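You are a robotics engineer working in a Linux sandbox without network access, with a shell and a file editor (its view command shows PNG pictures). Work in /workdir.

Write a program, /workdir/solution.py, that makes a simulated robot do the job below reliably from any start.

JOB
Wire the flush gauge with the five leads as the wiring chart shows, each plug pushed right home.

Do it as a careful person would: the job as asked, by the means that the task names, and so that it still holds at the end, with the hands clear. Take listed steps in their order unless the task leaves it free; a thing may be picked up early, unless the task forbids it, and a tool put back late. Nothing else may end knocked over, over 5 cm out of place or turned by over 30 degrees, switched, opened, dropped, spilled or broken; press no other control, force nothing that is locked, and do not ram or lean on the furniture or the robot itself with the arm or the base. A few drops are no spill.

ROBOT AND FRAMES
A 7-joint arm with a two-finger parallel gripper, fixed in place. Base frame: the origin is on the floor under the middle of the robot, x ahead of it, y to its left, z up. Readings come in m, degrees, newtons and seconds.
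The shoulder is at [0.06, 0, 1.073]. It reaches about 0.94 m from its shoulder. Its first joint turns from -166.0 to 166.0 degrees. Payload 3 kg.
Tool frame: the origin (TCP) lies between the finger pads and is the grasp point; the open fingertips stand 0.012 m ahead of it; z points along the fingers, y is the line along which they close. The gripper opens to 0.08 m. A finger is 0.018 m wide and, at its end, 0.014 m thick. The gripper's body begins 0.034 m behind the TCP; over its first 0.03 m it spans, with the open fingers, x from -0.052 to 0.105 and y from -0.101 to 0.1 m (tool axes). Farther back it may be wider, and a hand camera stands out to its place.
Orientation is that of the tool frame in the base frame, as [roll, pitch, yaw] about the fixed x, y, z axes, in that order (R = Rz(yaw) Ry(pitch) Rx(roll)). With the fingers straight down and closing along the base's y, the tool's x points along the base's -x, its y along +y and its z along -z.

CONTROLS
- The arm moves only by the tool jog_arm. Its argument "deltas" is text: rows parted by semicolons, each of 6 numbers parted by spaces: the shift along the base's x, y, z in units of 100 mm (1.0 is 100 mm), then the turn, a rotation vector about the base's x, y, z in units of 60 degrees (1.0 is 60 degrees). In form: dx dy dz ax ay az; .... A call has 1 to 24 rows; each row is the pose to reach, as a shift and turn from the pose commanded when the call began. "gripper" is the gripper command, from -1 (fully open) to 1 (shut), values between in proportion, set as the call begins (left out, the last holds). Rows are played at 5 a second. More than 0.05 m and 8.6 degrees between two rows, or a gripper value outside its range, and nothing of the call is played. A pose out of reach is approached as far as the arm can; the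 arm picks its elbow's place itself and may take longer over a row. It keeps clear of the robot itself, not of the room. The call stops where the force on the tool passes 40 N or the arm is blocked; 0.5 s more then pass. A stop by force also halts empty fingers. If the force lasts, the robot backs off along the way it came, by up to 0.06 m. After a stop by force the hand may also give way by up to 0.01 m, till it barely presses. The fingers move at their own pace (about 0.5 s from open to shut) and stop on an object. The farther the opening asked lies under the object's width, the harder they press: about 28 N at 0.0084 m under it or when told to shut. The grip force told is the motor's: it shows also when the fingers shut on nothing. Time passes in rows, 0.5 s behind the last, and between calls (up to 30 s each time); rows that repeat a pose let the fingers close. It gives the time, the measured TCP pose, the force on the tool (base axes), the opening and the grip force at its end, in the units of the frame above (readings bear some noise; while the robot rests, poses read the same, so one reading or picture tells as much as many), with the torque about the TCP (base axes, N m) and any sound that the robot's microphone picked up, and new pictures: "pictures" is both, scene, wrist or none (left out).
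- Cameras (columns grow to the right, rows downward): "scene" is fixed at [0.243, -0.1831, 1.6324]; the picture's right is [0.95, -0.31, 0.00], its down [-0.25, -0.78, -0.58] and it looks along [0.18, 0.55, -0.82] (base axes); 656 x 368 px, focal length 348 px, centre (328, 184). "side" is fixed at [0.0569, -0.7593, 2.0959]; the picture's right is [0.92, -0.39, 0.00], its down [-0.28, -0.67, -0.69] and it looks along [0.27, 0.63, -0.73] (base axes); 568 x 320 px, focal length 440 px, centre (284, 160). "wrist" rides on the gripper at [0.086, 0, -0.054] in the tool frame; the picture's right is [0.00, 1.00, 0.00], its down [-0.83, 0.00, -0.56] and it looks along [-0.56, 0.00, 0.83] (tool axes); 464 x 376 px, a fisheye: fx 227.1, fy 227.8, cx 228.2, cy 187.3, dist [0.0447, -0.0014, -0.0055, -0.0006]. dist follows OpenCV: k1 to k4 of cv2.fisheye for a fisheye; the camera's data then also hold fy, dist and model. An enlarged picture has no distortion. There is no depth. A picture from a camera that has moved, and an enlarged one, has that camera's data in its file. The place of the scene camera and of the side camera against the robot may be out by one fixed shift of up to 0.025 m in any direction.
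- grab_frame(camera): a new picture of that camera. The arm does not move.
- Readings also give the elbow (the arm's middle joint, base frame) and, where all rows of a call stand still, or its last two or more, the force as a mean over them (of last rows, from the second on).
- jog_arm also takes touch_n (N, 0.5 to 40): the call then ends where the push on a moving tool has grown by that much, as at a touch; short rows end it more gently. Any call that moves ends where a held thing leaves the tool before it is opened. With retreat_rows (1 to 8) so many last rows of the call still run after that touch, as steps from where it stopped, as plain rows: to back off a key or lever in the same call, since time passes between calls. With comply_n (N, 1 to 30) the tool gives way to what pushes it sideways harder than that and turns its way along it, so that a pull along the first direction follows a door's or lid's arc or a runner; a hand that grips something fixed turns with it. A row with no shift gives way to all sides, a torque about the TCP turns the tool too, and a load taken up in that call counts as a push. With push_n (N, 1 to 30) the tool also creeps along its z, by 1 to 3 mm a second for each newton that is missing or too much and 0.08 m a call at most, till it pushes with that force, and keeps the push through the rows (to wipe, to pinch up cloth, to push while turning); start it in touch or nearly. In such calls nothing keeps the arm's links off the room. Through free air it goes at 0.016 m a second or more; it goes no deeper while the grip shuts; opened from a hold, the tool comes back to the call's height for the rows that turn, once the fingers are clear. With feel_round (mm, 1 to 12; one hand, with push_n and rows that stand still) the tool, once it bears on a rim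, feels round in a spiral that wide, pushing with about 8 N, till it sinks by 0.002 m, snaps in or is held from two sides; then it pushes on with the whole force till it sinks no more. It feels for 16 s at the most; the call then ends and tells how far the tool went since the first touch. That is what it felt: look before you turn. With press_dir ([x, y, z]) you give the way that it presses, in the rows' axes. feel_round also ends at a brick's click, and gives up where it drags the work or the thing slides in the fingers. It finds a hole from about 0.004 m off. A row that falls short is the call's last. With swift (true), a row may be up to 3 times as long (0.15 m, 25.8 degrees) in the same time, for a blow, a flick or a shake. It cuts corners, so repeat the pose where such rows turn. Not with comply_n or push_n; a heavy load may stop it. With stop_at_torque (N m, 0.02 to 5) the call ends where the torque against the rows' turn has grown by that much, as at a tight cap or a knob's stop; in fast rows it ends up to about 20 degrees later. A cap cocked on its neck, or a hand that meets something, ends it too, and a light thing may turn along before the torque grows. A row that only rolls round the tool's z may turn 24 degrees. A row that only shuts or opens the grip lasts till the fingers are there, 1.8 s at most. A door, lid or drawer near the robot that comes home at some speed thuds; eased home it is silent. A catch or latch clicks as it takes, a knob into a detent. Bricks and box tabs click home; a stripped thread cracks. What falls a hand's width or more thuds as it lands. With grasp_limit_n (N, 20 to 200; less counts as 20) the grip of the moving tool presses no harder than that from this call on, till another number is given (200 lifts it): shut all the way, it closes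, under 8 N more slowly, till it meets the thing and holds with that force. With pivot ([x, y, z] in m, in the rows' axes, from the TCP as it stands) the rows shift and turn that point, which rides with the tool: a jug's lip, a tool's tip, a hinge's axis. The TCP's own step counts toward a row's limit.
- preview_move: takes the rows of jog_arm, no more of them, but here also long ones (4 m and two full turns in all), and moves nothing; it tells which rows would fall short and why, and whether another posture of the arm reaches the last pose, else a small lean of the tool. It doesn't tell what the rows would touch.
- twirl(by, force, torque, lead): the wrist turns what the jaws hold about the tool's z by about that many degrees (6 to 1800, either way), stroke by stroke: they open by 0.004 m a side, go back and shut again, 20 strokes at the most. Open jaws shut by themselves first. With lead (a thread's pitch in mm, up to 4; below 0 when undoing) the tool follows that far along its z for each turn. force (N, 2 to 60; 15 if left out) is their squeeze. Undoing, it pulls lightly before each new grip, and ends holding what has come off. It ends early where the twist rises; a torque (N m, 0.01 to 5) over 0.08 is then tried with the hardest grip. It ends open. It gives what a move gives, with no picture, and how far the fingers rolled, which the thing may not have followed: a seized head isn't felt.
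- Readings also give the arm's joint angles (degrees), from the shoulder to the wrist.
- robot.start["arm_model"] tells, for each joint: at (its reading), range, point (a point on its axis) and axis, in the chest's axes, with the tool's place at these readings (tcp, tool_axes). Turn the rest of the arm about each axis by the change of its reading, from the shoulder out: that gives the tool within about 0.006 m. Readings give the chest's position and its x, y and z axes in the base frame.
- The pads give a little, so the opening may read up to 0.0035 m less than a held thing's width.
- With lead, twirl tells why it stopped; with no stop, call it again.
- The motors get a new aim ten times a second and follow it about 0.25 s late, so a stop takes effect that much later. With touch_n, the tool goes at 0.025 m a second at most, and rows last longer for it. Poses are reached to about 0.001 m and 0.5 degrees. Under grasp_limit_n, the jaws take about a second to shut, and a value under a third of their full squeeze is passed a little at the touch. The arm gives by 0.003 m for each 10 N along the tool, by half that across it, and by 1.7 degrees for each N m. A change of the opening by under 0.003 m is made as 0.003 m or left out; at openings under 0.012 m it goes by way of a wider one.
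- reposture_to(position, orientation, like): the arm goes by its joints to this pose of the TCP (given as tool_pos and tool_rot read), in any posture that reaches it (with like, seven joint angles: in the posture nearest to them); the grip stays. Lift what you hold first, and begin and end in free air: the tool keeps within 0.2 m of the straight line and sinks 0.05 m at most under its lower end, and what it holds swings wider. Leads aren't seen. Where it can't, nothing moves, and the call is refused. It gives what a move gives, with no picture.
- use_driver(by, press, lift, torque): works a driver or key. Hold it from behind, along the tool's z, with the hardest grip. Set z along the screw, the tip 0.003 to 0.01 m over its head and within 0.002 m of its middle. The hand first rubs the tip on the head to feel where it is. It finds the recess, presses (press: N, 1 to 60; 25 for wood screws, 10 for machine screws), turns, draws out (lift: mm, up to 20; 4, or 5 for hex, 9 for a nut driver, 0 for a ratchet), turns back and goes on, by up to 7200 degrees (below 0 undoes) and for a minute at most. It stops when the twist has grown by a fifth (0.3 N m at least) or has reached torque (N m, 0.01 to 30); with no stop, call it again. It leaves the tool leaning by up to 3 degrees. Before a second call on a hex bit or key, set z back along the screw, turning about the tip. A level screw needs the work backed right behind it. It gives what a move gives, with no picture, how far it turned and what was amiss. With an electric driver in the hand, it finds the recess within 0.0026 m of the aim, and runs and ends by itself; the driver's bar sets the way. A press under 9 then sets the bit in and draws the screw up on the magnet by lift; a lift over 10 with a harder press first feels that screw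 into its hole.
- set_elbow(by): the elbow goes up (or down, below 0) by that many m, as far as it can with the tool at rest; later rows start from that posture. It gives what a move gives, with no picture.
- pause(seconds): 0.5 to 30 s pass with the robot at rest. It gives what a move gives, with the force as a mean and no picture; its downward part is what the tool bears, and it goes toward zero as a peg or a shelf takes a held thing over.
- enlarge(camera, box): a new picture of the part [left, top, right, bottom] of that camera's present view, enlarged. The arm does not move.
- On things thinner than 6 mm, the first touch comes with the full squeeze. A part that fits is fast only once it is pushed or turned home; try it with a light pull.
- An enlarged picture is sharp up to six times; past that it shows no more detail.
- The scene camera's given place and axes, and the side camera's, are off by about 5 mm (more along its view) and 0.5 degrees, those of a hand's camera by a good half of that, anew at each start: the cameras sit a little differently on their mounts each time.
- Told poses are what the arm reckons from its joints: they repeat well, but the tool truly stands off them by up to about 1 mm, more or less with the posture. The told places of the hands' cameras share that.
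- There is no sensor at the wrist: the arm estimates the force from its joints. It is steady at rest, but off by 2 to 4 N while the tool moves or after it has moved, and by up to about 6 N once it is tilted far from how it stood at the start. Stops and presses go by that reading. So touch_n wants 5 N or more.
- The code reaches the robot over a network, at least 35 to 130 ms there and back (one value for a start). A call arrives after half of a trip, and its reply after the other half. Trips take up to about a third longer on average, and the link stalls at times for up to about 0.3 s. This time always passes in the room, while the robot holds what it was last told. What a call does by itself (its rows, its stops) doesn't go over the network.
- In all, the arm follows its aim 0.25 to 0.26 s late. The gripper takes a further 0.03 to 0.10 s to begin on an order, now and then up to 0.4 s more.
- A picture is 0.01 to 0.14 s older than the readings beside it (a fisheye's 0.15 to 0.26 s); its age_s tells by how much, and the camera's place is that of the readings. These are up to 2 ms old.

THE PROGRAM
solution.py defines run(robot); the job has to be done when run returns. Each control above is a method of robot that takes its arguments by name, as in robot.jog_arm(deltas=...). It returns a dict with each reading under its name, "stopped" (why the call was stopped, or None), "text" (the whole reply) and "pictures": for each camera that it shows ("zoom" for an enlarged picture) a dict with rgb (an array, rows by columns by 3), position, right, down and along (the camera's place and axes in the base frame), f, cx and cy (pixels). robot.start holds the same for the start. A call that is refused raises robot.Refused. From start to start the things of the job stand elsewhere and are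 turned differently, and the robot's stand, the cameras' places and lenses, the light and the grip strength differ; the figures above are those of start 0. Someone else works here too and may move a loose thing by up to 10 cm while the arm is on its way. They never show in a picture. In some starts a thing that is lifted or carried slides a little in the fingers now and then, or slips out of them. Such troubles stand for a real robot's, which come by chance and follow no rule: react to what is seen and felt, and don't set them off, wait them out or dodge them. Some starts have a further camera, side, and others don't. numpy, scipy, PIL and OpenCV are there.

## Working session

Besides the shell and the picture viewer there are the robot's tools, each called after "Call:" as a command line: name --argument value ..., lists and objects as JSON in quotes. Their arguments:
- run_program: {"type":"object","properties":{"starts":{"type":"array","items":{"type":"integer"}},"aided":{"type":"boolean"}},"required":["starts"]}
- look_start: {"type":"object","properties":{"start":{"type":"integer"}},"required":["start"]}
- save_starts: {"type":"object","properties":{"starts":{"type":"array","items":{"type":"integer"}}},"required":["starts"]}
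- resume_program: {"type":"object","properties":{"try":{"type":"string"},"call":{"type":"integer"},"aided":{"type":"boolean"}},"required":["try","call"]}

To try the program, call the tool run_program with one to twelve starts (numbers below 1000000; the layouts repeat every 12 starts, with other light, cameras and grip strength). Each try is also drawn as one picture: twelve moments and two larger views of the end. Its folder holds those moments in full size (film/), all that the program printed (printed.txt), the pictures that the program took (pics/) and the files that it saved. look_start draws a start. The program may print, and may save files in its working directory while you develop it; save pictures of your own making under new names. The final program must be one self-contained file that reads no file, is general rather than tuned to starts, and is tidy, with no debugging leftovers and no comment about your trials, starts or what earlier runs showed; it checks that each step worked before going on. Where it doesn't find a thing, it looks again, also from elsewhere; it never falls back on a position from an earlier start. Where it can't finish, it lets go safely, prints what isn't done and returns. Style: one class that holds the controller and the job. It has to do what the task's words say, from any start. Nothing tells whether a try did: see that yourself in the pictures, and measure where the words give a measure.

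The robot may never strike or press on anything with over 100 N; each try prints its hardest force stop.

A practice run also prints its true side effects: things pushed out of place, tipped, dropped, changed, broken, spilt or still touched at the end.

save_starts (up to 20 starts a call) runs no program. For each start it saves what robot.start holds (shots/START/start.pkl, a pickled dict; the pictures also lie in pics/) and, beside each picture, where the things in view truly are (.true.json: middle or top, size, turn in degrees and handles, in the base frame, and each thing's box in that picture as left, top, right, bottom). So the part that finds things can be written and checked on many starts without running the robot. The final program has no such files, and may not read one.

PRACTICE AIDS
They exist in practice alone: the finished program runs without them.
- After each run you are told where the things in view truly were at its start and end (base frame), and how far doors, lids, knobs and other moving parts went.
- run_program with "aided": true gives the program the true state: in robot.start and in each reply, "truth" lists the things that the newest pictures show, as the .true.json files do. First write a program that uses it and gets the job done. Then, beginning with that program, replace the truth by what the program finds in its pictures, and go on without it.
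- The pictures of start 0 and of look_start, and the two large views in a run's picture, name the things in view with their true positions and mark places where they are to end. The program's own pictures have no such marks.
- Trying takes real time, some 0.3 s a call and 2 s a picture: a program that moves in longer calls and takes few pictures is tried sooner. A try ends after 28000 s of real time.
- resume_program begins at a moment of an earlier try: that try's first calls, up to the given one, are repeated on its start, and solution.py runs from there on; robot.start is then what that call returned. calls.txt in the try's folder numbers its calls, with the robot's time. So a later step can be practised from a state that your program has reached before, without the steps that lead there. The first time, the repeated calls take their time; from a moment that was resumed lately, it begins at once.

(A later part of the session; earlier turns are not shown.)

```bash
cd /workdir && cat src/20_gauge.py src/25_chart.py
```

```text
    # ---------------------------------------------------------------- the gauge

    def place(self, depth, left, height):
        """The point at a depth behind the sockets' faces, left of the middle and over the bench."""
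        point = self.origin + depth * ahead(self.facing) + left * ahead(self.facing + 90.0)
        return np.array([point[0], point[1], self.bench + height])

    def in_gauge(self, points):
        """Points as (depth, left, height)."""
        return (points - self.place(0.0, 0.0, 0.0)) @ np.array([ahead(self.facing), ahead(self.facing + 90.0), UP]).T

    def plugged_boxes(self):
        return [((-0.055, left - 0.01, SOCKET_HEIGHT - 0.008), (0.0, left + 0.01, SOCKET_HEIGHT + 0.008))
                for left in self.plugged]

    def find_gauge(self):
        """Finds the gauge roughly, by the yellow labels on top of its probes."""
        lefts = np.array([left for left, kind in SOCKETS if kind == 'probe'])
        for x, y in ((0.42, 0.3), (0.42, 0.0), (0.4, 0.55), (0.3, 0.3), (0.55, 0.2), (0.42, -0.3)):
            self.move([x, y, self.bench + 0.36], 0.0, 0.0, 0.0)
            view = self.look()
            centre = np.array([x + 0.2, y, self.bench + 0.08])
            grid = plane_grid(centre, ahead(-90.0), ahead(180.0), 0.7, 0.3, 0.002)
            tint, brightness = chroma(rectify(view, grid), np.median(view.rgb[60:240, 80:-80], (0, 1)))
            yellow = (tint[..., 1] < -0.7) & (abs(tint[..., 0] - 0.25) < 0.35) & (brightness > -0.6)
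            labels = [grid[blob].mean(0) for blob in blobs(morph(morph(yellow, cv2.MORPH_CLOSE, 7), cv2.MORPH_OPEN, 9), 60)
                      if (brightness[morph(blob, cv2.MORPH_DILATE, 7) & ~blob] < -0.6).mean() > 0.25]
            for four in itertools.combinations(sorted(labels[:8], key=lambda p: -p[1]), 4):
                (left, middle), misfit = np.polyfit(lefts, np.array(four)[:, :2], 1, full=True)[:2]
                if misfit.sum() < 0.02 ** 2 and abs(np.linalg.norm(left) - 1.0) < 0.1:
                    self.facing = np.degrees(np.arctan2(-left[0], left[1]))
                    self.origin = np.r_[middle, 0.0] - 0.02 * ahead(self.facing)
                    return
        raise Trouble('the gauge was not found')

    def face_grid(self, centre, half_width, half_height, step):
        return plane_grid(centre, ahead(self.facing - 90.0), -UP, half_width, half_height, step)

    def find_socket(self, view, guess, kind, reach):
        """Where a socket's middle shows on the plane of the faces, or None."""
        step, flat = 0.00025, kind in ('DATA', 'READOUT')
        half_width, half_height = 0.011 if flat else 0.0075, 0.0075
        x, y, _ = np.moveaxis(plane_grid(np.zeros(3), *np.eye(3)[:2], half_width, half_height, step), -1, 0)
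        outside = np.maximum(abs(x) - 0.0067, abs(y) - 0.0029) if flat else np.hypot(x, y) - 0.0033
        template = np.clip(outside / step + 0.5, 0.0, 1.0)
        if kind in ('probe', 'READOUT'):
            template -= np.clip((outside - 0.0008) / step + 0.5, 0.0, 1.0)
        template = cv2.GaussianBlur(template.astype(np.float32), (0, 0), 1.3)
        grey = rectify(view, self.face_grid(guess, half_width + reach, half_height + reach, step)).mean(2)
        if np.isnan(grey).any():
            return None
        score = cv2.matchTemplate(grey, template, cv2.TM_CCOEFF_NORMED)
        row, column = np.array(np.unravel_index(score[1:-1, 1:-1].argmax(), np.array(score.shape) - 2)) + 1
        if score[row, column] < 0.62:
            return None
        down, right = (index - (len(line) - 1) / 2 + 0.5 * (line[index - 1] - line[index + 1])
                       / (line[index - 1] - 2.0 * line[index] + line[index + 1] - 1e-9)
                       for index, line in ((row, score[:, column]), (column, score[row])))
        return guess + step * (right * ahead(self.facing - 90.0) - down * UP)

    def survey_gauge(self):
        """Fits the gauge's pose and the hand camera's mounting error to the sockets seen from several sides."""
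        sights, views = [], []
        for left, distance, turn, lean, roll in (
                (0.265, 0.22, 0, 15, 0), (0.05, 0.21, -35, 15, 22), (0.025, 0.17, 0, 25, 0), (0.0, 0.23, 0, -5, 0),
                (0.0, 0.21, 35, 15, -22), (-0.255, 0.22, 0, 15, 0), (-0.35, 0.22, 0, 15, 0)):
            target = self.place(0.0, left, SOCKET_HEIGHT)
            self.move(*self.viewpoint(target, distance, self.facing + turn, lean, roll))
            self.settle()
            view = self.zoom(target, 0.55 * distance)
            views.append(view)
            for offset, kind in SOCKETS:
                found = self.find_socket(view, self.place(0.0, offset, SOCKET_HEIGHT), kind, 0.017)
                if found is not None:
                    sights.append((view, offset, project(view, found)))

        def misfit(v):
            left = ahead(v[3] * 57.3 + 90.0)
            errors = [project(self.calibrated(view, v[4:7], v[7:10]), v[:3] + offset * left) - pixel
                      for view, offset, pixel in sights]
            return np.r_[np.ravel(errors), v[4:10] * 30.0]

        if len(sights) < 12:
            raise Trouble('too few sockets were seen')
        guess = np.r_[self.place(0.0, 0.0, SOCKET_HEIGHT), self.facing / 57.3, self.camera_shift, self.camera_turn]
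        fit = least_squares(misfit, guess, x_scale=0.001, loss='soft_l1')
        if np.percentile(abs(fit.fun), 80) > 1.5:
            raise Trouble('the sockets do not fit the gauge')
        self.origin, self.facing, self.bench = fit.x[:3], fit.x[3] * 57.3, fit.x[2] - SOCKET_HEIGHT
        self.camera_shift, self.camera_turn = fit.x[4:7], fit.x[7:10]
        return [self.calibrated(view, self.camera_shift, self.camera_turn) for view in views]

    # ---------------------------------------------------------------- the chart

    def read_labels(self, views):
        """The character over each round socket, by the socket's place."""
        labels = {}
        for left, kind in SOCKETS:
            if kind in LABELS:
                rise, half, heights = LABELS[kind]
                centre = self.place(0.0, left, SOCKET_HEIGHT + rise)
                for view in sorted(views, key=lambda v: np.linalg.norm(v.origin - centre)):
                    grey = rectify(view, self.face_grid(centre, half, half, 0.00025))[..., 1]
                    if not np.isnan(grey).any() and labels.get(left) is None:
                        labels[left] = character(grey, np.array(heights) / 0.00025,
                                                 lambda middle: np.linalg.norm(middle - len(grey) / 2))
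        if any(labels.get(left) is None for left, kind in SOCKETS if kind in LABELS):
            raise Trouble('the labels of the sockets could not be read')
        return labels

    def find_bars(self, view):
        """The left and right end of each lead's coloured bar on the chart, or None."""
        down = -np.cos(CHART_LEAN) * UP - np.sin(CHART_LEAN) * ahead(self.facing)
        grid = plane_grid(self.place(CHART_DEPTH, 0.0, CHART_HEIGHT), ahead(self.facing - 90.0), down, 0.5, 0.2, 0.001)
        rgb = rectify(view, grid)
        bright = rgb.sum(2) > np.nanpercentile(rgb.sum(2), 85)
        tint, _ = chroma(rgb, np.median(rgb[bright], 0))
        found = []
        for colour in CHROMA:
            found.append([])
            for blob in blobs(likeness(tint, colour) > 0.3, 200):
                rows, columns = np.nonzero(blob)
                ends = np.array([columns.min(), columns.max()])
                if 80 < np.ptp(ends) < 190 and len(rows) < 18 * np.ptp(ends):
                    line = np.polyval(np.polyfit(columns, rows, 1), ends)
                    found[-1].append(grid[line.round().astype(int).clip(0, len(grid) - 1), ends])
        for bars in itertools.product(*found):
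            if np.ptp(np.array(bars) @ ahead(self.facing + 90.0), axis=0).max() < 0.025:
                return dict(zip(CHROMA, bars))
        return None

    def read_row(self, view, bar):
        """The last characters of the names left and right of a bar."""
        length, right = np.linalg.norm(bar[1] - bar[0]), unit(bar[1] - bar[0])
        down = np.cross(np.cos(CHART_LEAN) * ahead(self.facing) - np.sin(CHART_LEAN) * UP, right)
        grids = (plane_grid(centre - 0.03 * length * down, right, down, 0.3 * length, 0.115 * length, length / 300)
                 for centre in (bar[0] - 0.32 * length * right, bar[1] + 0.72 * length * right))
        return [character(rectify(view, grid)[..., 1], (22, 55), lambda middle: -middle[0]) for grid in grids]

    def read_chart(self, labels):
        """Each lead's two sockets, by matching the chart's names with the labels on the gauge."""
        for left, distance, lean in ((0.0, 0.42, 40.0), (0.1, 0.38, 35.0), (-0.1, 0.38, 35.0), (0.0, 0.48, 30.0)):
            self.travel(*self.viewpoint(self.place(CHART_DEPTH, left, CHART_HEIGHT + 0.07), distance, self.facing, lean))
            self.settle()
            bars = self.find_bars(self.look())
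            if bars is None:
                continue
            view = self.zoom(np.mean(list(bars.values()), (0, 1)), 0.22)
            bars = self.find_bars(view) or bars
            rows = [self.read_row(view, bar) for bar in bars.values()]
            if any(mark is None for row in rows for mark in row):
                continue
            sides = []
            for marks, kind in zip(zip(*rows), ('probe', 'channel')):
                lefts = [left for left, other in SOCKETS if other == kind]
                score = np.array(marks) @ np.array([labels[left] for left in lefts]).T
                chosen = linear_sum_assignment(score, maximize=True)
                if score[chosen].min() > 0.6:
                    sides.append([lefts[k] for k in chosen[1]])
            if len(sides) == 2:
                return {**dict(zip(bars, zip(*sides))), 'black': tuple(left for left, kind in SOCKETS if kind not in LABELS)}
        raise Trouble('the chart could not be read')
```

```bash
cd /workdir && cat src/30_bench.py src/40_plan.py
```

```text
    # ---------------------------------------------------------------- the leads

    def hidden(self, view, points, boxes):
        """Which points show one of the boxes or a finger in a view."""
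        in_tool = (np.array([view.origin]) - view.tool_position) @ view.tool_axes, (points - view.tool_position) @ view.tool_axes
        return (rays_meet(self.in_gauge(view.origin), self.in_gauge(points), boxes, 0.002)
                | rays_meet(in_tool[0][0], in_tool[1], finger_boxes(view.opening, view.opening), 0.0015))

    def map_grid(self, height):
        return plane_grid(self.place(-0.14, 0.0, height), ahead(self.facing - 90.0), -ahead(self.facing), 0.7, 0.26, MAP_STEP)

    def cells(self, points):
        """The rows and columns of points on the map."""
        depth, left, _ = np.moveaxis(self.in_gauge(points), -1, 0)
        return tuple(np.clip((limit - value) / MAP_STEP, 0, span / MAP_STEP).round().astype(int)
                     for value, limit, span in ((depth, 0.12, 0.52), (left, 0.7, 1.4)))

    def map_leads(self, view, grid):
        """A mask for each lead on a piece of the map, and the mask of what was seen."""
        rgb = rectify(view, grid)
        seen = ~np.isnan(rgb[..., 0]) & ~self.hidden(view, grid, GAUGE_BOXES + self.plugged_boxes())
        depth = self.in_gauge(grid)[..., 0]
        on_bench = seen & (depth > 0.007 - BENCH_DEPTH)
        self.bench_colour = np.median(rgb[on_bench], 0)
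        rgb[~seen] = self.bench_colour
        bench = np.where(on_bench[..., None], rgb, self.bench_colour).astype(np.uint8)
        shares = likenesses(rgb, cv2.medianBlur(bench, 61))
        masks = {colour: (share > 0.38) & on_bench for colour, share in shares.items()}
        beside = distances(np.any([masks[colour] for colour in CHROMA], 0)) < 0.0065
        labels, count = ndimage.label(masks['black'], np.ones((3, 3)))
        masks['black'] &= (np.bincount(labels[~beside & (depth < 0.0)], minlength=count + 1) > 40)[labels]
        return masks, seen

    @staticmethod
    def match_plug(mask, blob, colour):
        """The cell and the map direction at which a plug's outline best covers a blob, and how well."""
        row, column = (int(v.mean()) for v in np.nonzero(blob))
        patch = np.pad(mask, 60)[row:row + 121, column:column + 121].astype(np.float32)
        best = []
        for angle in range(0, 360, 5):
            _, score, _, (x, y) = cv2.minMaxLoc(cv2.matchTemplate(patch, plug_template(section(colour)[0], angle), cv2.TM_CCORR))
            best.append((score, (row + y - 18, column + x - 18), angle))
        return max(best)

    def find_plugs(self, masks, grid, view):
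        """The loose plugs on a piece of the map."""
        plugs, anything = [], np.any(list(masks.values()), 0)
        for colour, mask in masks.items():
            bridged = morph(mask, cv2.MORPH_CLOSE, 3) | morph(mask, cv2.MORPH_CLOSE, 9) & morph(anything, cv2.MORPH_CLOSE, 3)
            for blob in blobs(morph(bridged, cv2.MORPH_OPEN, 11), 130)[:4]:
                score, cell, angle = self.match_plug(bridged, blob, colour)
                if score > 0.55 and 0 <= cell[0] < grid.shape[0] and 0 <= cell[1] < grid.shape[1]:
                    plugs.append(SimpleNamespace(colour=colour, middle=grid[cell], heading=self.facing + angle, pitch=0.0,
                                                 score=score, view=view))
        return plugs

    def scan(self, offset=0.0):
        """Maps the bench from above; returns the loose plugs of the leads that are not done."""
        grid = self.map_grid(ROUND[1])
        lefts = self.in_gauge(grid[0])[:, 1]
        stations = np.array([0.41, 0.14, -0.13, -0.4]) + offset
        nearest = np.full(grid.shape[:2], np.inf)
        self.cords = {colour: np.zeros(grid.shape[:2], bool) for colour in self.wiring}
        self.views, plugs = [], []
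        for left in stations if self.in_gauge(self.position)[1] > 0.0 else stations[::-1]:
            position = self.place(-0.11, left, 0.29)
            position[:2] = SHOULDER + unit(position[:2] - SHOULDER) * min(np.linalg.norm(position[:2] - SHOULDER), 0.73)
            self.travel(position, self.facing, -12.0)
            self.settle(1.0)
            view = self.zoom(self.place(-0.165, left, 0.0), 0.23)
            self.views.append(view)
            piece = np.s_[:, slice(*np.nonzero(abs(lefts - left) < 0.3)[0][[0, -1]])]
            masks, seen = self.map_leads(view, grid[piece])
            distance = np.where(seen, np.linalg.norm(grid[piece] - view.origin, axis=2), np.inf)
            for colour, mask in masks.items():
                np.copyto(self.cords[colour][piece], mask, where=distance < nearest[piece])
            nearest[piece] = np.minimum(nearest[piece], distance)
            for plug in self.find_plugs(masks, grid[piece], view):
                plug.score -= np.linalg.norm((plug.middle - view.origin)[:2])
                plugs.append(plug)
        loose = []
        for plug in sorted(plugs, key=lambda p: -p.score):
            same = [other for other in loose if other.colour == plug.colour]
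            if len(same) < len(self.free_sockets(plug.colour)) and all(np.linalg.norm(p.middle - plug.middle) > 0.02 for p in same):
                loose.append(plug)
        return loose

    def plug_picture(self, plug, view, boxes):
        """A view's piece around a plug: its raster, how much it looks like the plug, and which of it counts."""
        sight = unit(plug.middle - view.origin)
        right = unit(np.cross(sight, view.axes[1]))
        axes = np.array([right, np.cross(sight, right), sight])
        grid = plane_grid(plug.middle, axes[0], axes[1], 0.036, 0.036, 0.0003)
        rgb = rectify(view, grid)
        counts = ~np.isnan(rgb[..., 0]) & ~self.hidden(view, grid, boxes)
        level = np.percentile(rgb[counts].max(1), 75) if counts.any() else 1.0
        shares = likenesses(rgb, self.bench_colour * level / self.bench_colour.max())
        target = np.clip((shares.pop(plug.colour) - 0.2) / 0.4, 0.0, 1.0)
        crossing = morph(np.max([shares[colour] for colour in shares if colour != 'black'], 0) > 0.4, cv2.MORPH_DILATE, 5)
        raster = SimpleNamespace(origin=view.origin, axes=axes, dist=None, centre=len(grid) / 2 - 0.5,
                                 focal=np.linalg.norm(plug.middle - view.origin) / 0.0003)
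        return raster, target.astype(np.float32), counts & ~crossing

    @staticmethod
    def silhouette(plug, raster, parts):
        """Convex parts of a plug drawn on a raster, with soft edges."""
        size = int(raster.centre * 2 + 1)
        canvas = np.zeros((size * 4, size * 4), np.uint8)
        for part in parts:
            corners = (project(raster, plug.middle + part @ plug_axes(plug).T) * 4 + 1.5) * 16
            cv2.fillConvexPoly(canvas, cv2.convexHull(corners.clip(-1e5, 1e5).round().astype(np.int32)), 255, shift=4)
        return cv2.resize(canvas, (size, size), interpolation=cv2.INTER_AREA).astype(np.float32) / 255.0

    def fit_plug(self, guess, views, doubts, boxes):
        """The plug whose outline fits the views, given the doubts (along, left, up in mm; turn, pitch in degrees)."""
        def moved(change):
            return SimpleNamespace(**{**vars(guess), 'middle': guess.middle + plug_axes(guess) @ change[:3] * 0.001,
                                      'heading': guess.heading + change[3], 'pitch': guess.pitch + change[4]})

        def misfit(change, blur, weights):
            errors = [cv2.GaussianBlur((self.silhouette(moved(change), raster, parts) - target) * weight, (0, 0), blur)
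                      for (raster, target, _), weight in zip(pictures, weights)]
            return np.r_[np.ravel([error[::2, ::2] for error in errors]) * np.sqrt(blur), change / doubts]

        parts, pictures = plug_parts(guess.colour), [self.plug_picture(guess, view, boxes) for view in views]
        end = parts[1][len(parts[1]) // 2:]
        cord = [np.r_[end * (1.0, 1.3, 1.3) + (0.001, 0.0, 0.0), end * (1.0, 2.5, 2.5) - (0.025, 0.0, 0.0)]]
        change = np.zeros(5)
        for blur in (8.0, 8.0, 5.0, 5.0, 3.0, 3.0, 2.0, 2.0, 2.0):
            weights = [counts & (self.silhouette(moved(change), raster, cord) == 0.0) for raster, _, counts in pictures]
            slopes = [(misfit(change + step, blur, weights) - misfit(change - step, blur, weights)) / (2.0 * step.sum())
                      for step in np.diag([0.3, 0.3, 0.3, 1.0, 1.0])]
            change = change - np.linalg.lstsq(np.transpose(slopes), misfit(change, blur, weights), rcond=None)[0].clip(-6.0, 6.0)
        plug = moved(change)
        bodies = [(self.silhouette(plug, raster, parts[:1]) > 0.5) & counts for raster, _, counts in pictures]
        plug.score = min(target[body].sum() / max(body.sum(), 300) for body, (_, target, _) in zip(bodies, pictures))
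        return plug

    # ---------------------------------------------------------------- planning

    def free_sockets(self, colour):
        return [left for left in self.wiring[colour] if left not in self.plugged]

    @staticmethod
    def unwound(position, heading):
        """The heading within the turn that the wrist can make at a place, and how far it is from the turn's ends."""
        x, y = position[:2] - SHOULDER
        middle = np.degrees(np.arctan2(y, x)) + 45.0
        return middle + wrap(heading - middle), 164.0 - abs(wrap(heading - middle))

    def grasp_at(self, point, heading, lean, width, tips=0.001):
        """A grasp over a point, with the fingertips so high over the bench."""
        height = tips + 0.012 * np.cos(np.radians(lean)) + 0.009 * abs(np.sin(np.radians(lean)))
        position = np.r_[point[:2], self.bench + height]
        return SimpleNamespace(position=position, heading=self.unwound(position, heading)[0], lean=lean, width=width,
                               opening=width + (0.008 if width > CORD_WIDTH else 0.014), socket=None)

    def hand_points(self, position, heading, lean, opening):
        """Points on the hand and on the room that its fingers sweep."""
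        if opening not in self.hands:
            self.hands[opening] = np.r_[surface(finger_boxes(0.0, opening), 0.004), surface(HAND_BOXES, 0.012)]
        return position + self.hands[opening] @ attitude(heading, lean).T

    def room(self, grasp, cord_distances, plug_distances):
        """How far a grasp stays from cords; None where the hand would meet the gauge or a plug."""
        points = self.hand_points(grasp.position, grasp.heading, grasp.lean, grasp.opening)
        heights = points[:, 2] - self.bench
        if (clearance(self.in_gauge(points), GAUGE_BOXES + self.plugged_boxes()) < 0.004
                or plug_distances[self.cells(points[heights < 0.02])].min() < 0.0015):
            return None
        return cord_distances[self.cells(points[heights < heights.min() + 0.005])].min()

    def footprint(self, plug, behind, margin):
        """The cells under a plug's body and some length of its cord."""
        reach = section(plug.colour)[0] + margin
        corners = [(along, side, 0.0) for along in (HALF_BODY + margin, -HALF_BODY - behind) for side in (reach, -reach)]
        mask = np.zeros(self.cords['black'].shape, np.uint8)
        cells = np.transpose(self.cells(plug.middle + corners @ plug_axes(plug).T)[::-1])
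        return cv2.fillConvexPoly(mask, cv2.convexHull(cells.astype(np.int32)), 1) > 0

    def other_cords(self, colour):
        return np.any([mask for other, mask in self.cords.items() if other != colour], 0)

    def plug_grasps(self, plug, plugs):
        """Grasps on a plug's body with their costs: to plug it in where a socket is named, else to lay it elsewhere."""
        others = self.other_cords(plug.colour)
        cords = distances(morph(others | self.cords[plug.colour] & ~self.footprint(plug, 0.035, 0.005), cv2.MORPH_OPEN, 2))
        bodies = distances(np.any([self.footprint(other, RELIEF, 0.0) for other in plugs if other is not plug] + [others & False], 0))
        covered = (others & self.footprint(plug, -0.002, -0.003)).sum() > 12
        mates = [self.in_gauge(other.middle)[1] for other in plugs if other.colour == plug.colour]
        sockets = sorted(self.free_sockets(plug.colour), reverse=bool(self.in_gauge(plug.middle)[1] > np.mean(mates)))
        options = [(0.0, 0.0, lean, back, left) for left in sockets for lean, back in
                   ([(30.0, 0.010)] if dict(SOCKETS)[left] == 'READOUT' else itertools.product((6.0, 13.0, 20.0, 28.0), (0.0, 0.004, 0.008)))]
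        options += [(1.2, turn, 0.0, back, None) for turn in (0.0, 180.0) for back in (-0.01, 0.0, 0.01)]
        for cost, turn, lean, back, left in options:
            where = plug.middle - back * ahead(plug.heading), plug.heading + turn, lean, 2.0 * section(plug.colour)[0]
            grasp = self.grasp_at(*where)
            room = self.room(grasp, cords, bodies)
            if room is None:
                continue
            if room < 0.0015:
                grasp, cost = self.grasp_at(*where, tips=0.0042), cost + 0.7 + lean / 40.0
            grasp.socket = left
            cost += 0.002 * abs(lean - 14.0) + 10.0 * abs(back - 0.003) + 50.0 * max(0.006 - room, 0.0) + 1.2 * covered
            yield cost + 0.3 * (left not in (None, sockets[0])), grasp

    def cord_grasps(self, plug, plugs):
        """Grasps on a plug's cord with their costs, to draw the plug elsewhere."""
        cords = distances(morph(self.other_cords(plug.colour), cv2.MORPH_OPEN, 2))
        bodies = distances(np.any([self.footprint(other, RELIEF, 0.0) for other in plugs], 0))
        points = self.map_grid(CORD_WIDTH / 2)[self.cords[plug.colour] & (bodies > 0.004)]
        hanging = [self.place(0.0, left, 0.0) for left in self.wiring[plug.colour] if left in self.plugged]
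        _, picks = np.unique((points[:, :2] / 0.01).round(), axis=0, return_index=True)
        for point in points[picks]:
            near = points[np.linalg.norm(points - point, axis=1) < 0.01]
            distance = np.linalg.norm(point - plug.middle)
            if len(near) < 35 or distance > 0.3 or any(np.linalg.norm(point - end) < 0.17 for end in hanging):
                continue
            x, y, _ = np.linalg.svd(near - near.mean(0), full_matrices=False)[2][0]
            for turn, skew in itertools.product((0.0, 180.0), (0.0, -15.0, 15.0, -30.0, 30.0)):
                grasp = self.grasp_at(near.mean(0), np.degrees(np.arctan2(y, x)) + turn + skew, 0.0, CORD_WIDTH, 0.0003)
                room = self.room(grasp, cords, bodies)
                if room is not None:
                    yield 1.3 + 4.0 * distance + 0.01 * abs(skew) + 150.0 * max(0.005 - room, 0.0), grasp

    def resting_place(self, plug, turns):
        """The shift and turn that bring a plug to a clear place from which it can be plugged in."""
        clear = distances(morph(self.other_cords(plug.colour), cv2.MORPH_OPEN, 2))
        ends = [self.place(-0.05, left, 0.0) for left in self.wiring[plug.colour] if left in self.plugged]
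        start, choices = self.in_gauge(plug.middle)[1], []
        for depth, left, turn in itertools.product(np.arange(-0.27, -0.13, 0.01), np.arange(-0.2, 0.21, 0.01) + start, turns):
            spot = self.place(depth, left, ROUND[1])
            shift = (spot - plug.middle) * (1.0, 1.0, 0.0)
            reach = np.linalg.norm(spot[:2] - SHOULDER)
            cost = (2.0 * np.linalg.norm(shift) + 30.0 * max(0.04 - np.linalg.norm(shift), 0.0) + 0.004 * abs(turn)
                    + 3.0 * max(-shift @ ahead(plug.heading), 0.0) + 20.0 * max(depth + 0.175, 0.0)
                    + 50.0 * max(0.04 - clear[self.cells(spot)], 0.0) + 15.0 * max(abs(reach - 0.57) - 0.21, 0.0)
                    + 0.05 * max(20.0 - self.unwound(spot, plug.heading + turn)[1], 0.0)
                    + sum(50.0 * max(np.linalg.norm(spot - end) - 0.8 * CORD_LENGTH, 0.0) for end in ends))
            choices.append((cost, turn, shift))
        return min(choices, key=lambda choice: choice[0])[:0:-1]

    def choose(self, plugs):
        """The next plug to work on and the grasp for it, or None."""
        choices = []
        for plug in plugs:
            depth, left, _ = self.in_gauge(plug.middle)
            grasps = list(self.plug_grasps(plug, plugs))
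            if min([cost for cost, grasp in grasps if grasp.socket is not None], default=9.0) > 1.0:
                grasps += self.cord_grasps(plug, plugs)
            rank = (14.0 * min(-depth, 0.18) + 0.5 * left + 0.4 * (len(self.free_sockets(plug.colour)) == 1)
                    - 2.0 * (self.laid is not None and self.laid[0] == plug.colour and np.linalg.norm(self.laid[1] - plug.middle) < 0.15))
            for cost, grasp in grasps:
                cost += sum(0.8 for position in self.tried if np.linalg.norm(position - grasp.position) < 0.015)
                choices.append((rank + cost + 0.02 * max(15.0 - self.unwound(grasp.position, grasp.heading)[1], 0.0), plug, grasp))
        for _, plug, grasp in sorted(choices, key=lambda choice: choice[0])[:60]:
            if self.reachable((grasp.position, grasp.heading, grasp.lean, 0.0)):
                return plug, grasp
        return None
```

```bash
cd /workdir && cat src/50_job.py src/60_run.py dev_rec.py exp.py
```

```text
    # ---------------------------------------------------------------- handling

    def lower(self, position):
        """Comes straight down to a place; on meeting something it stops and lets off the pressure."""
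        options = {'touch_n': 7.0}
        if (self.move(position + 0.012 * UP, step=0.005, **options) if self.position[2] - position[2] > 0.02 else True) \
                and self.move(position, step=0.002, **options):
            self.settle(0.5)
        for _ in range(6):
            if self.reply['wrist_force'][2] < 5.0:
                break
            self.shift(*[0.001 * UP] * 3)

    def take(self, plug, grasp):
        """Grips a plug or its cord; returns the plug as it lay."""
        if not self.travel(grasp.position + 0.05 * UP, grasp.heading, grasp.lean, opening=grasp.opening):
            raise Trouble('the hand did not get to the %s lead' % plug.colour)
        if grasp.width > CORD_WIDTH:
            self.settle()
            seen = self.fit_plug(plug, [plug.view, self.zoom(plug.middle, 0.04)], (4.0, 4.0, 2.0, 8.0, 4.0),
                                 GAUGE_BOXES + self.plugged_boxes())
            shift = (seen.middle - plug.middle) * (1.0, 1.0, 0.0)
            if seen.score < 0.6 or np.linalg.norm(shift) > 0.006:
                raise Trouble('the %s plug is no longer where it was' % plug.colour)
            grasp.position, grasp.heading = grasp.position + shift, grasp.heading + seen.heading - plug.heading
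            plug = seen
            self.move(grasp.position + 0.03 * UP, grasp.heading, grasp.lean, 0.0)
        self.lower(grasp.position)
        if self.position[2] - grasp.position[2] > 0.006:
            raise Trouble('something is in the way of the fingers')
        self.grip(0.0)
        if not grasp.width - 0.0035 < self.width < grasp.width + (0.0012 if grasp.width > CORD_WIDTH else 0.006):
            raise Trouble('the fingers did not close on the %s lead' % plug.colour)
        return plug

    def let_go(self):
        """Opens the fingers a little and raises the hand."""
        self.grip(min(self.width + 0.009, 0.08))
        self.move(self.position + 0.07 * UP, step=0.015)

    def lay(self, position, heading):
        """Lays what is held on the bench."""
        self.travel(position + 0.025 * UP, heading, self.lean, height=0.075, step=0.02)
        self.lower(position + 0.001 * UP)
        self.let_go()

    def fetch(self, plug, grasp):
        """Brings a plug, by its body or its cord, to a clear place."""
        shift, turn = self.resting_place(plug, (0.0, -25.0, 25.0) if grasp.width > CORD_WIDTH else (0.0,))
        self.laid = plug.colour, plug.middle + shift
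        self.lay(grasp.position + shift, self.unwound(grasp.position + shift, grasp.heading + turn)[0])

    def in_hand(self, plug, position, axes):
        """A plug's middle and its direction in the frame of a tool pose."""
        return (plug.middle - position) @ axes, plug_axes(plug)[:, 0] @ axes

    def lined_up(self, held, left, gap):
        """The tool pose that holds a plug square to a socket, with a gap between its body and the face."""
        middle, direction = held
        heading = self.facing - np.degrees(np.arcsin(direction[1]))
        lean = np.degrees(np.arctan2(direction[2], -direction[0]))
        return self.place(-gap - HALF_BODY, left, SOCKET_HEIGHT) - attitude(heading, lean) @ middle, heading, lean

    def check_held(self, colour, held):
        """Looks how the plug sits in the fingers now."""
        self.settle()
        view = self.zoom(self.position + self.axes @ held[0], 0.028)
        x, y, z = view.tool_axes @ held[1]
        guess = SimpleNamespace(colour=colour, middle=view.tool_position + view.tool_axes @ held[0],
                                heading=np.degrees(np.arctan2(y, x)), pitch=np.degrees(np.arcsin(z)))
        seen = self.fit_plug(guess, [view], (3.0, 1.0, 3.0, 1.0, 6.0), GAUGE_BOXES[1:])
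        return held

    def holds_pull(self):
        """Tells whether the held plug stays in under a light pull."""
        forward = ahead(self.facing)
        self.settle(0.5)
        start = self.position
        ease = min(self.reply['wrist_force'] @ forward, 0.0) / 2600.0
        self.shift(*[(ease - 0.0022) * forward] * 3)
        held = (start - self.position) @ forward < 0.0012
        self.shift(*[0.0022 * forward] * 3)
        return held

    def push_home(self, force, spiral):
        """Presses the held plug into the socket before it; tells whether it is fast."""
        reply = self.shift(*[np.zeros(3)] * 5, push_n=force, feel_round=spiral, press_dir=list(ahead(self.facing)))
        return self.holds_pull() and 'snap' in reply['text']

    def plug_in(self, plug, grasp):
        """Carries the plug just taken to its socket and pushes it home."""
        held, left = self.in_hand(plug, self.position, self.axes), grasp.socket
        position, heading, lean = self.lined_up(held, left, 0.10)
        if not self.travel(position + 0.04 * UP, heading, lean, height=0.11, step=0.025):
            raise Trouble('the %s plug did not get to its socket' % plug.colour)
        for force, spiral in ((20.0, 5.0), (25.0, 8.0)):
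            self.check_held(plug.colour, held)
            self.move(*self.lined_up(held, left, 0.035), 0.0, step=0.015, touch_n=12.0)
            self.check_held(plug.colour, held)
            self.move(*self.lined_up(held, left, PIN + 0.004), 0.0, step=0.005, touch_n=8.0)
            if self.push_home(force, spiral):
                self.plugged[left] = plug.colour
                return self.let_go()
            self.move(self.position - 0.05 * ahead(self.facing), step=0.01)
        raise Trouble('the %s plug did not go home' % plug.colour)

    def put_away(self, colour):
        """Ends a step that failed: what is still held is laid on the bench, and the hand comes clear."""
        if self.width > 0.001 and self.reply['gripper_force'] > 10.0 and self.position[2] > self.bench + 0.03:
            plug = SimpleNamespace(colour=colour, middle=self.position, heading=self.heading)
            shift, _ = self.resting_place(plug, (0.0,))
            self.lay(self.grasp_at(self.position + shift, self.heading, self.lean, self.width).position, self.heading)
        else:
            self.let_go()

    # ---------------------------------------------------------------- the job

    def work(self):
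        self.find_gauge()
        self.wiring = self.read_chart(self.read_labels(self.survey_gauge()))
        misses = 0
        for _ in range(40):
            plugs = self.scan((0.0, 0.14, -0.14)[misses % 3])
            if len(self.plugged) == len(SOCKETS):
                return
            choice = self.choose(plugs)
            if choice is None:
                misses += 1
                if misses > 3:
                    raise Trouble('no plug that is left can be found and taken')
                continue
            misses, self.laid, (plug, grasp) = 0, None, choice
            self.tried.append(grasp.position)
            try:
                (self.fetch if grasp.socket is None else self.plug_in)(self.take(plug, grasp), grasp)
            except Trouble as trouble:
                print('Trying again:', trouble)
                self.put_away(plug.colour)
        raise Trouble('too many steps failed')

    def run(self):
        try:
            self.work()
        except Trouble as trouble:
            print('Stopped:', trouble)
        self.move(np.r_[self.position[:2], max(self.position[2], self.bench + 0.25)])
        for colour in (*CHROMA, 'black'):
            count = list(self.plugged.values()).count(colour)
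            if count < 2:
                print('Not done: the %s lead has %d of its 2 plugs in.' % (colour, count))


def run(robot):
    GaugeWirer(robot).run()

import pickle as _pickle, time as _time
class _Rec:
    """dev only: records every reply"""
    def __init__(s, robot):
        s._r = robot; s.start = robot.start; s.Refused = robot.Refused; s.calls = []
    def __getattr__(s, name):
        f = getattr(s._r, name)
        def call(**kw):
            try: rep = f(**kw)
            except s._r.Refused as e:
                s.calls.append((name, kw, str(e))); print('REFUSED', name, e); raise
            s.calls.append((name, kw, _pack(rep))); return rep
        return call
    def save(s):
        _pickle.dump((_pack(s.start), s.calls), open('rec.pkl', 'wb'))
def _pack(rep):
    rep = dict(rep)
    rep['pictures'] = {k: {**p, 'rgb': cv2.imencode('.png', p['rgb'])[1].tobytes()} for k, p in (rep.get('pictures') or {}).items()}
    return rep
def _brief(rep):
    extra = [l for l in rep['text'].split('\n') if l.split(':')[0] not in ('clock','tool_pos','tool_rot','wrist_force','torque','gripper_width','gripper_force','joint angles','elbow','chest position','chest axes') and not l.startswith('joints allow')]
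    return 't %s %s %s F %s w %s %s q %s %s' % (rep['clock'], rep['tool_pos'], rep['tool_rot'], rep['wrist_force'], rep['gripper_width'], rep['gripper_force'], [int(q) for q in rep['joint angles']], extra)
np.set_printoptions(precision=4, suppress=True, linewidth=200)

_LOG = open('log.txt', 'w', buffering=1)
def _log(*a): print(*a, file=_LOG)
def _f(x):
    if isinstance(x, SimpleNamespace):
        d = vars(x)
        if 'middle' in d: return '<%s %s h%.1f p%.1f s%.2f>' % (d['colour'], (_W.in_gauge(d['middle'])*1000).round(1), d['heading'], d.get('pitch', 0), d.get('score', 0))
        if 'socket' in d: return '<G %s h%.0f l%.0f w%.4f o%.3f -> %s>' % ((_W.in_gauge(d['position'])*1000).round(1), d['heading'], d['lean'], d['width'], d['opening'], d['socket'])
        return '<view>'
    if isinstance(x, (list, tuple)): return '[' + ' '.join(_f(v) for v in x) + ']'
    if isinstance(x, float): return '%.4g' % x
    return str(x)
def _truth(w, point):
    for name, kw, rep in reversed(w.robot.calls):
        if name == 'enlarge' and 'truth' in rep:
            t = [t for t in rep['truth'] if 'plug' in t['name']]
            if not t: return ''
            t = min(t, key=lambda t: np.linalg.norm(np.array(t['centre']) - point)); h = t['yaw'] + 90
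            return 'TRUE %s h%.0f t%s' % ((w.in_gauge(np.array(t['centre']) + 0.0015*ahead(h))*1000).round(1), wrap(h), t['tilt'])
    return ''
def _wrap(name, show_args=False):
    f = getattr(GaugeWirer, name)
    def g(self, *a, **k):
        global _W; _W = self
        n0, t0 = len(self.robot.calls), _time.process_time()
        try: r = f(self, *a, **k)
        except Trouble as e:
            _log('#%d-%d %s TROUBLE %s | %s' % (n0, len(self.robot.calls), name, e, _brief(self.reply))); raise
        extra = ''
        if name == 'scan': r_ = ' '.join('%s(%.0f,%.0f)' % (p.colour[:3], *(self.in_gauge(p.middle)[:2]*1000)) for p in sorted(r, key=lambda p: p.colour)) + ' plugged %d' % len(self.plugged)
        elif name == 'survey_gauge': r_ = ''; _log('STATE', *self.origin, self.facing, *self.camera_shift, *self.camera_turn)
        else: r_ = _f(r)
        if name == 'fit_plug': extra = 'from ' + _f(a[0]) + ' ' + _truth(self, r.middle)
        if name in ('lower', 'grip', 'holds_pull'): extra = '%s F%s w%s %s' % ((self.in_gauge(self.position)*1000).round(1), self.reply['wrist_force'], self.width, self.reply['gripper_force'])
        _log('#%d-%d t%.0f cpu%.1f %s %s %s %s' % (n0, len(self.robot.calls), self.reply['clock'], _time.process_time() - t0, name, _f(a) if show_args else '', r_, extra))
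        return r
    setattr(GaugeWirer, name, g)
for _n in ('survey_gauge', 'read_chart', 'scan', 'choose', 'fit_plug', 'lower', 'grip', 'take', 'fetch', 'plug_in', 'holds_pull', 'put_away', 'resting_place', 'work'):
    if hasattr(GaugeWirer, _n): _wrap(_n)
_wrap('push_home', True)
_note = GaugeWirer.note
def _note2(self, reply):
    r = _note(self, reply)
    if reply.get('stopped') or 'out of reach' in reply['text'] or 'heard' in reply['text']:
        _log('   ! #%d %s' % (len(self.robot.calls), _brief(reply)))
    return r
GaugeWirer.note = _note2
_reach = GaugeWirer.reachable
def _reach2(self, goal):
    r = _reach(self, goal)
    if not r: _log('   unreachable', _f(goal), self.robot.calls[-1][2]['text'][-260:].replace('\n', ' '))
    return r
GaugeWirer.reachable = _reach2

def run(robot):
    robot = _Rec(robot)
    try:
        GaugeWirer(robot).run()
    finally:
        robot.save()
```

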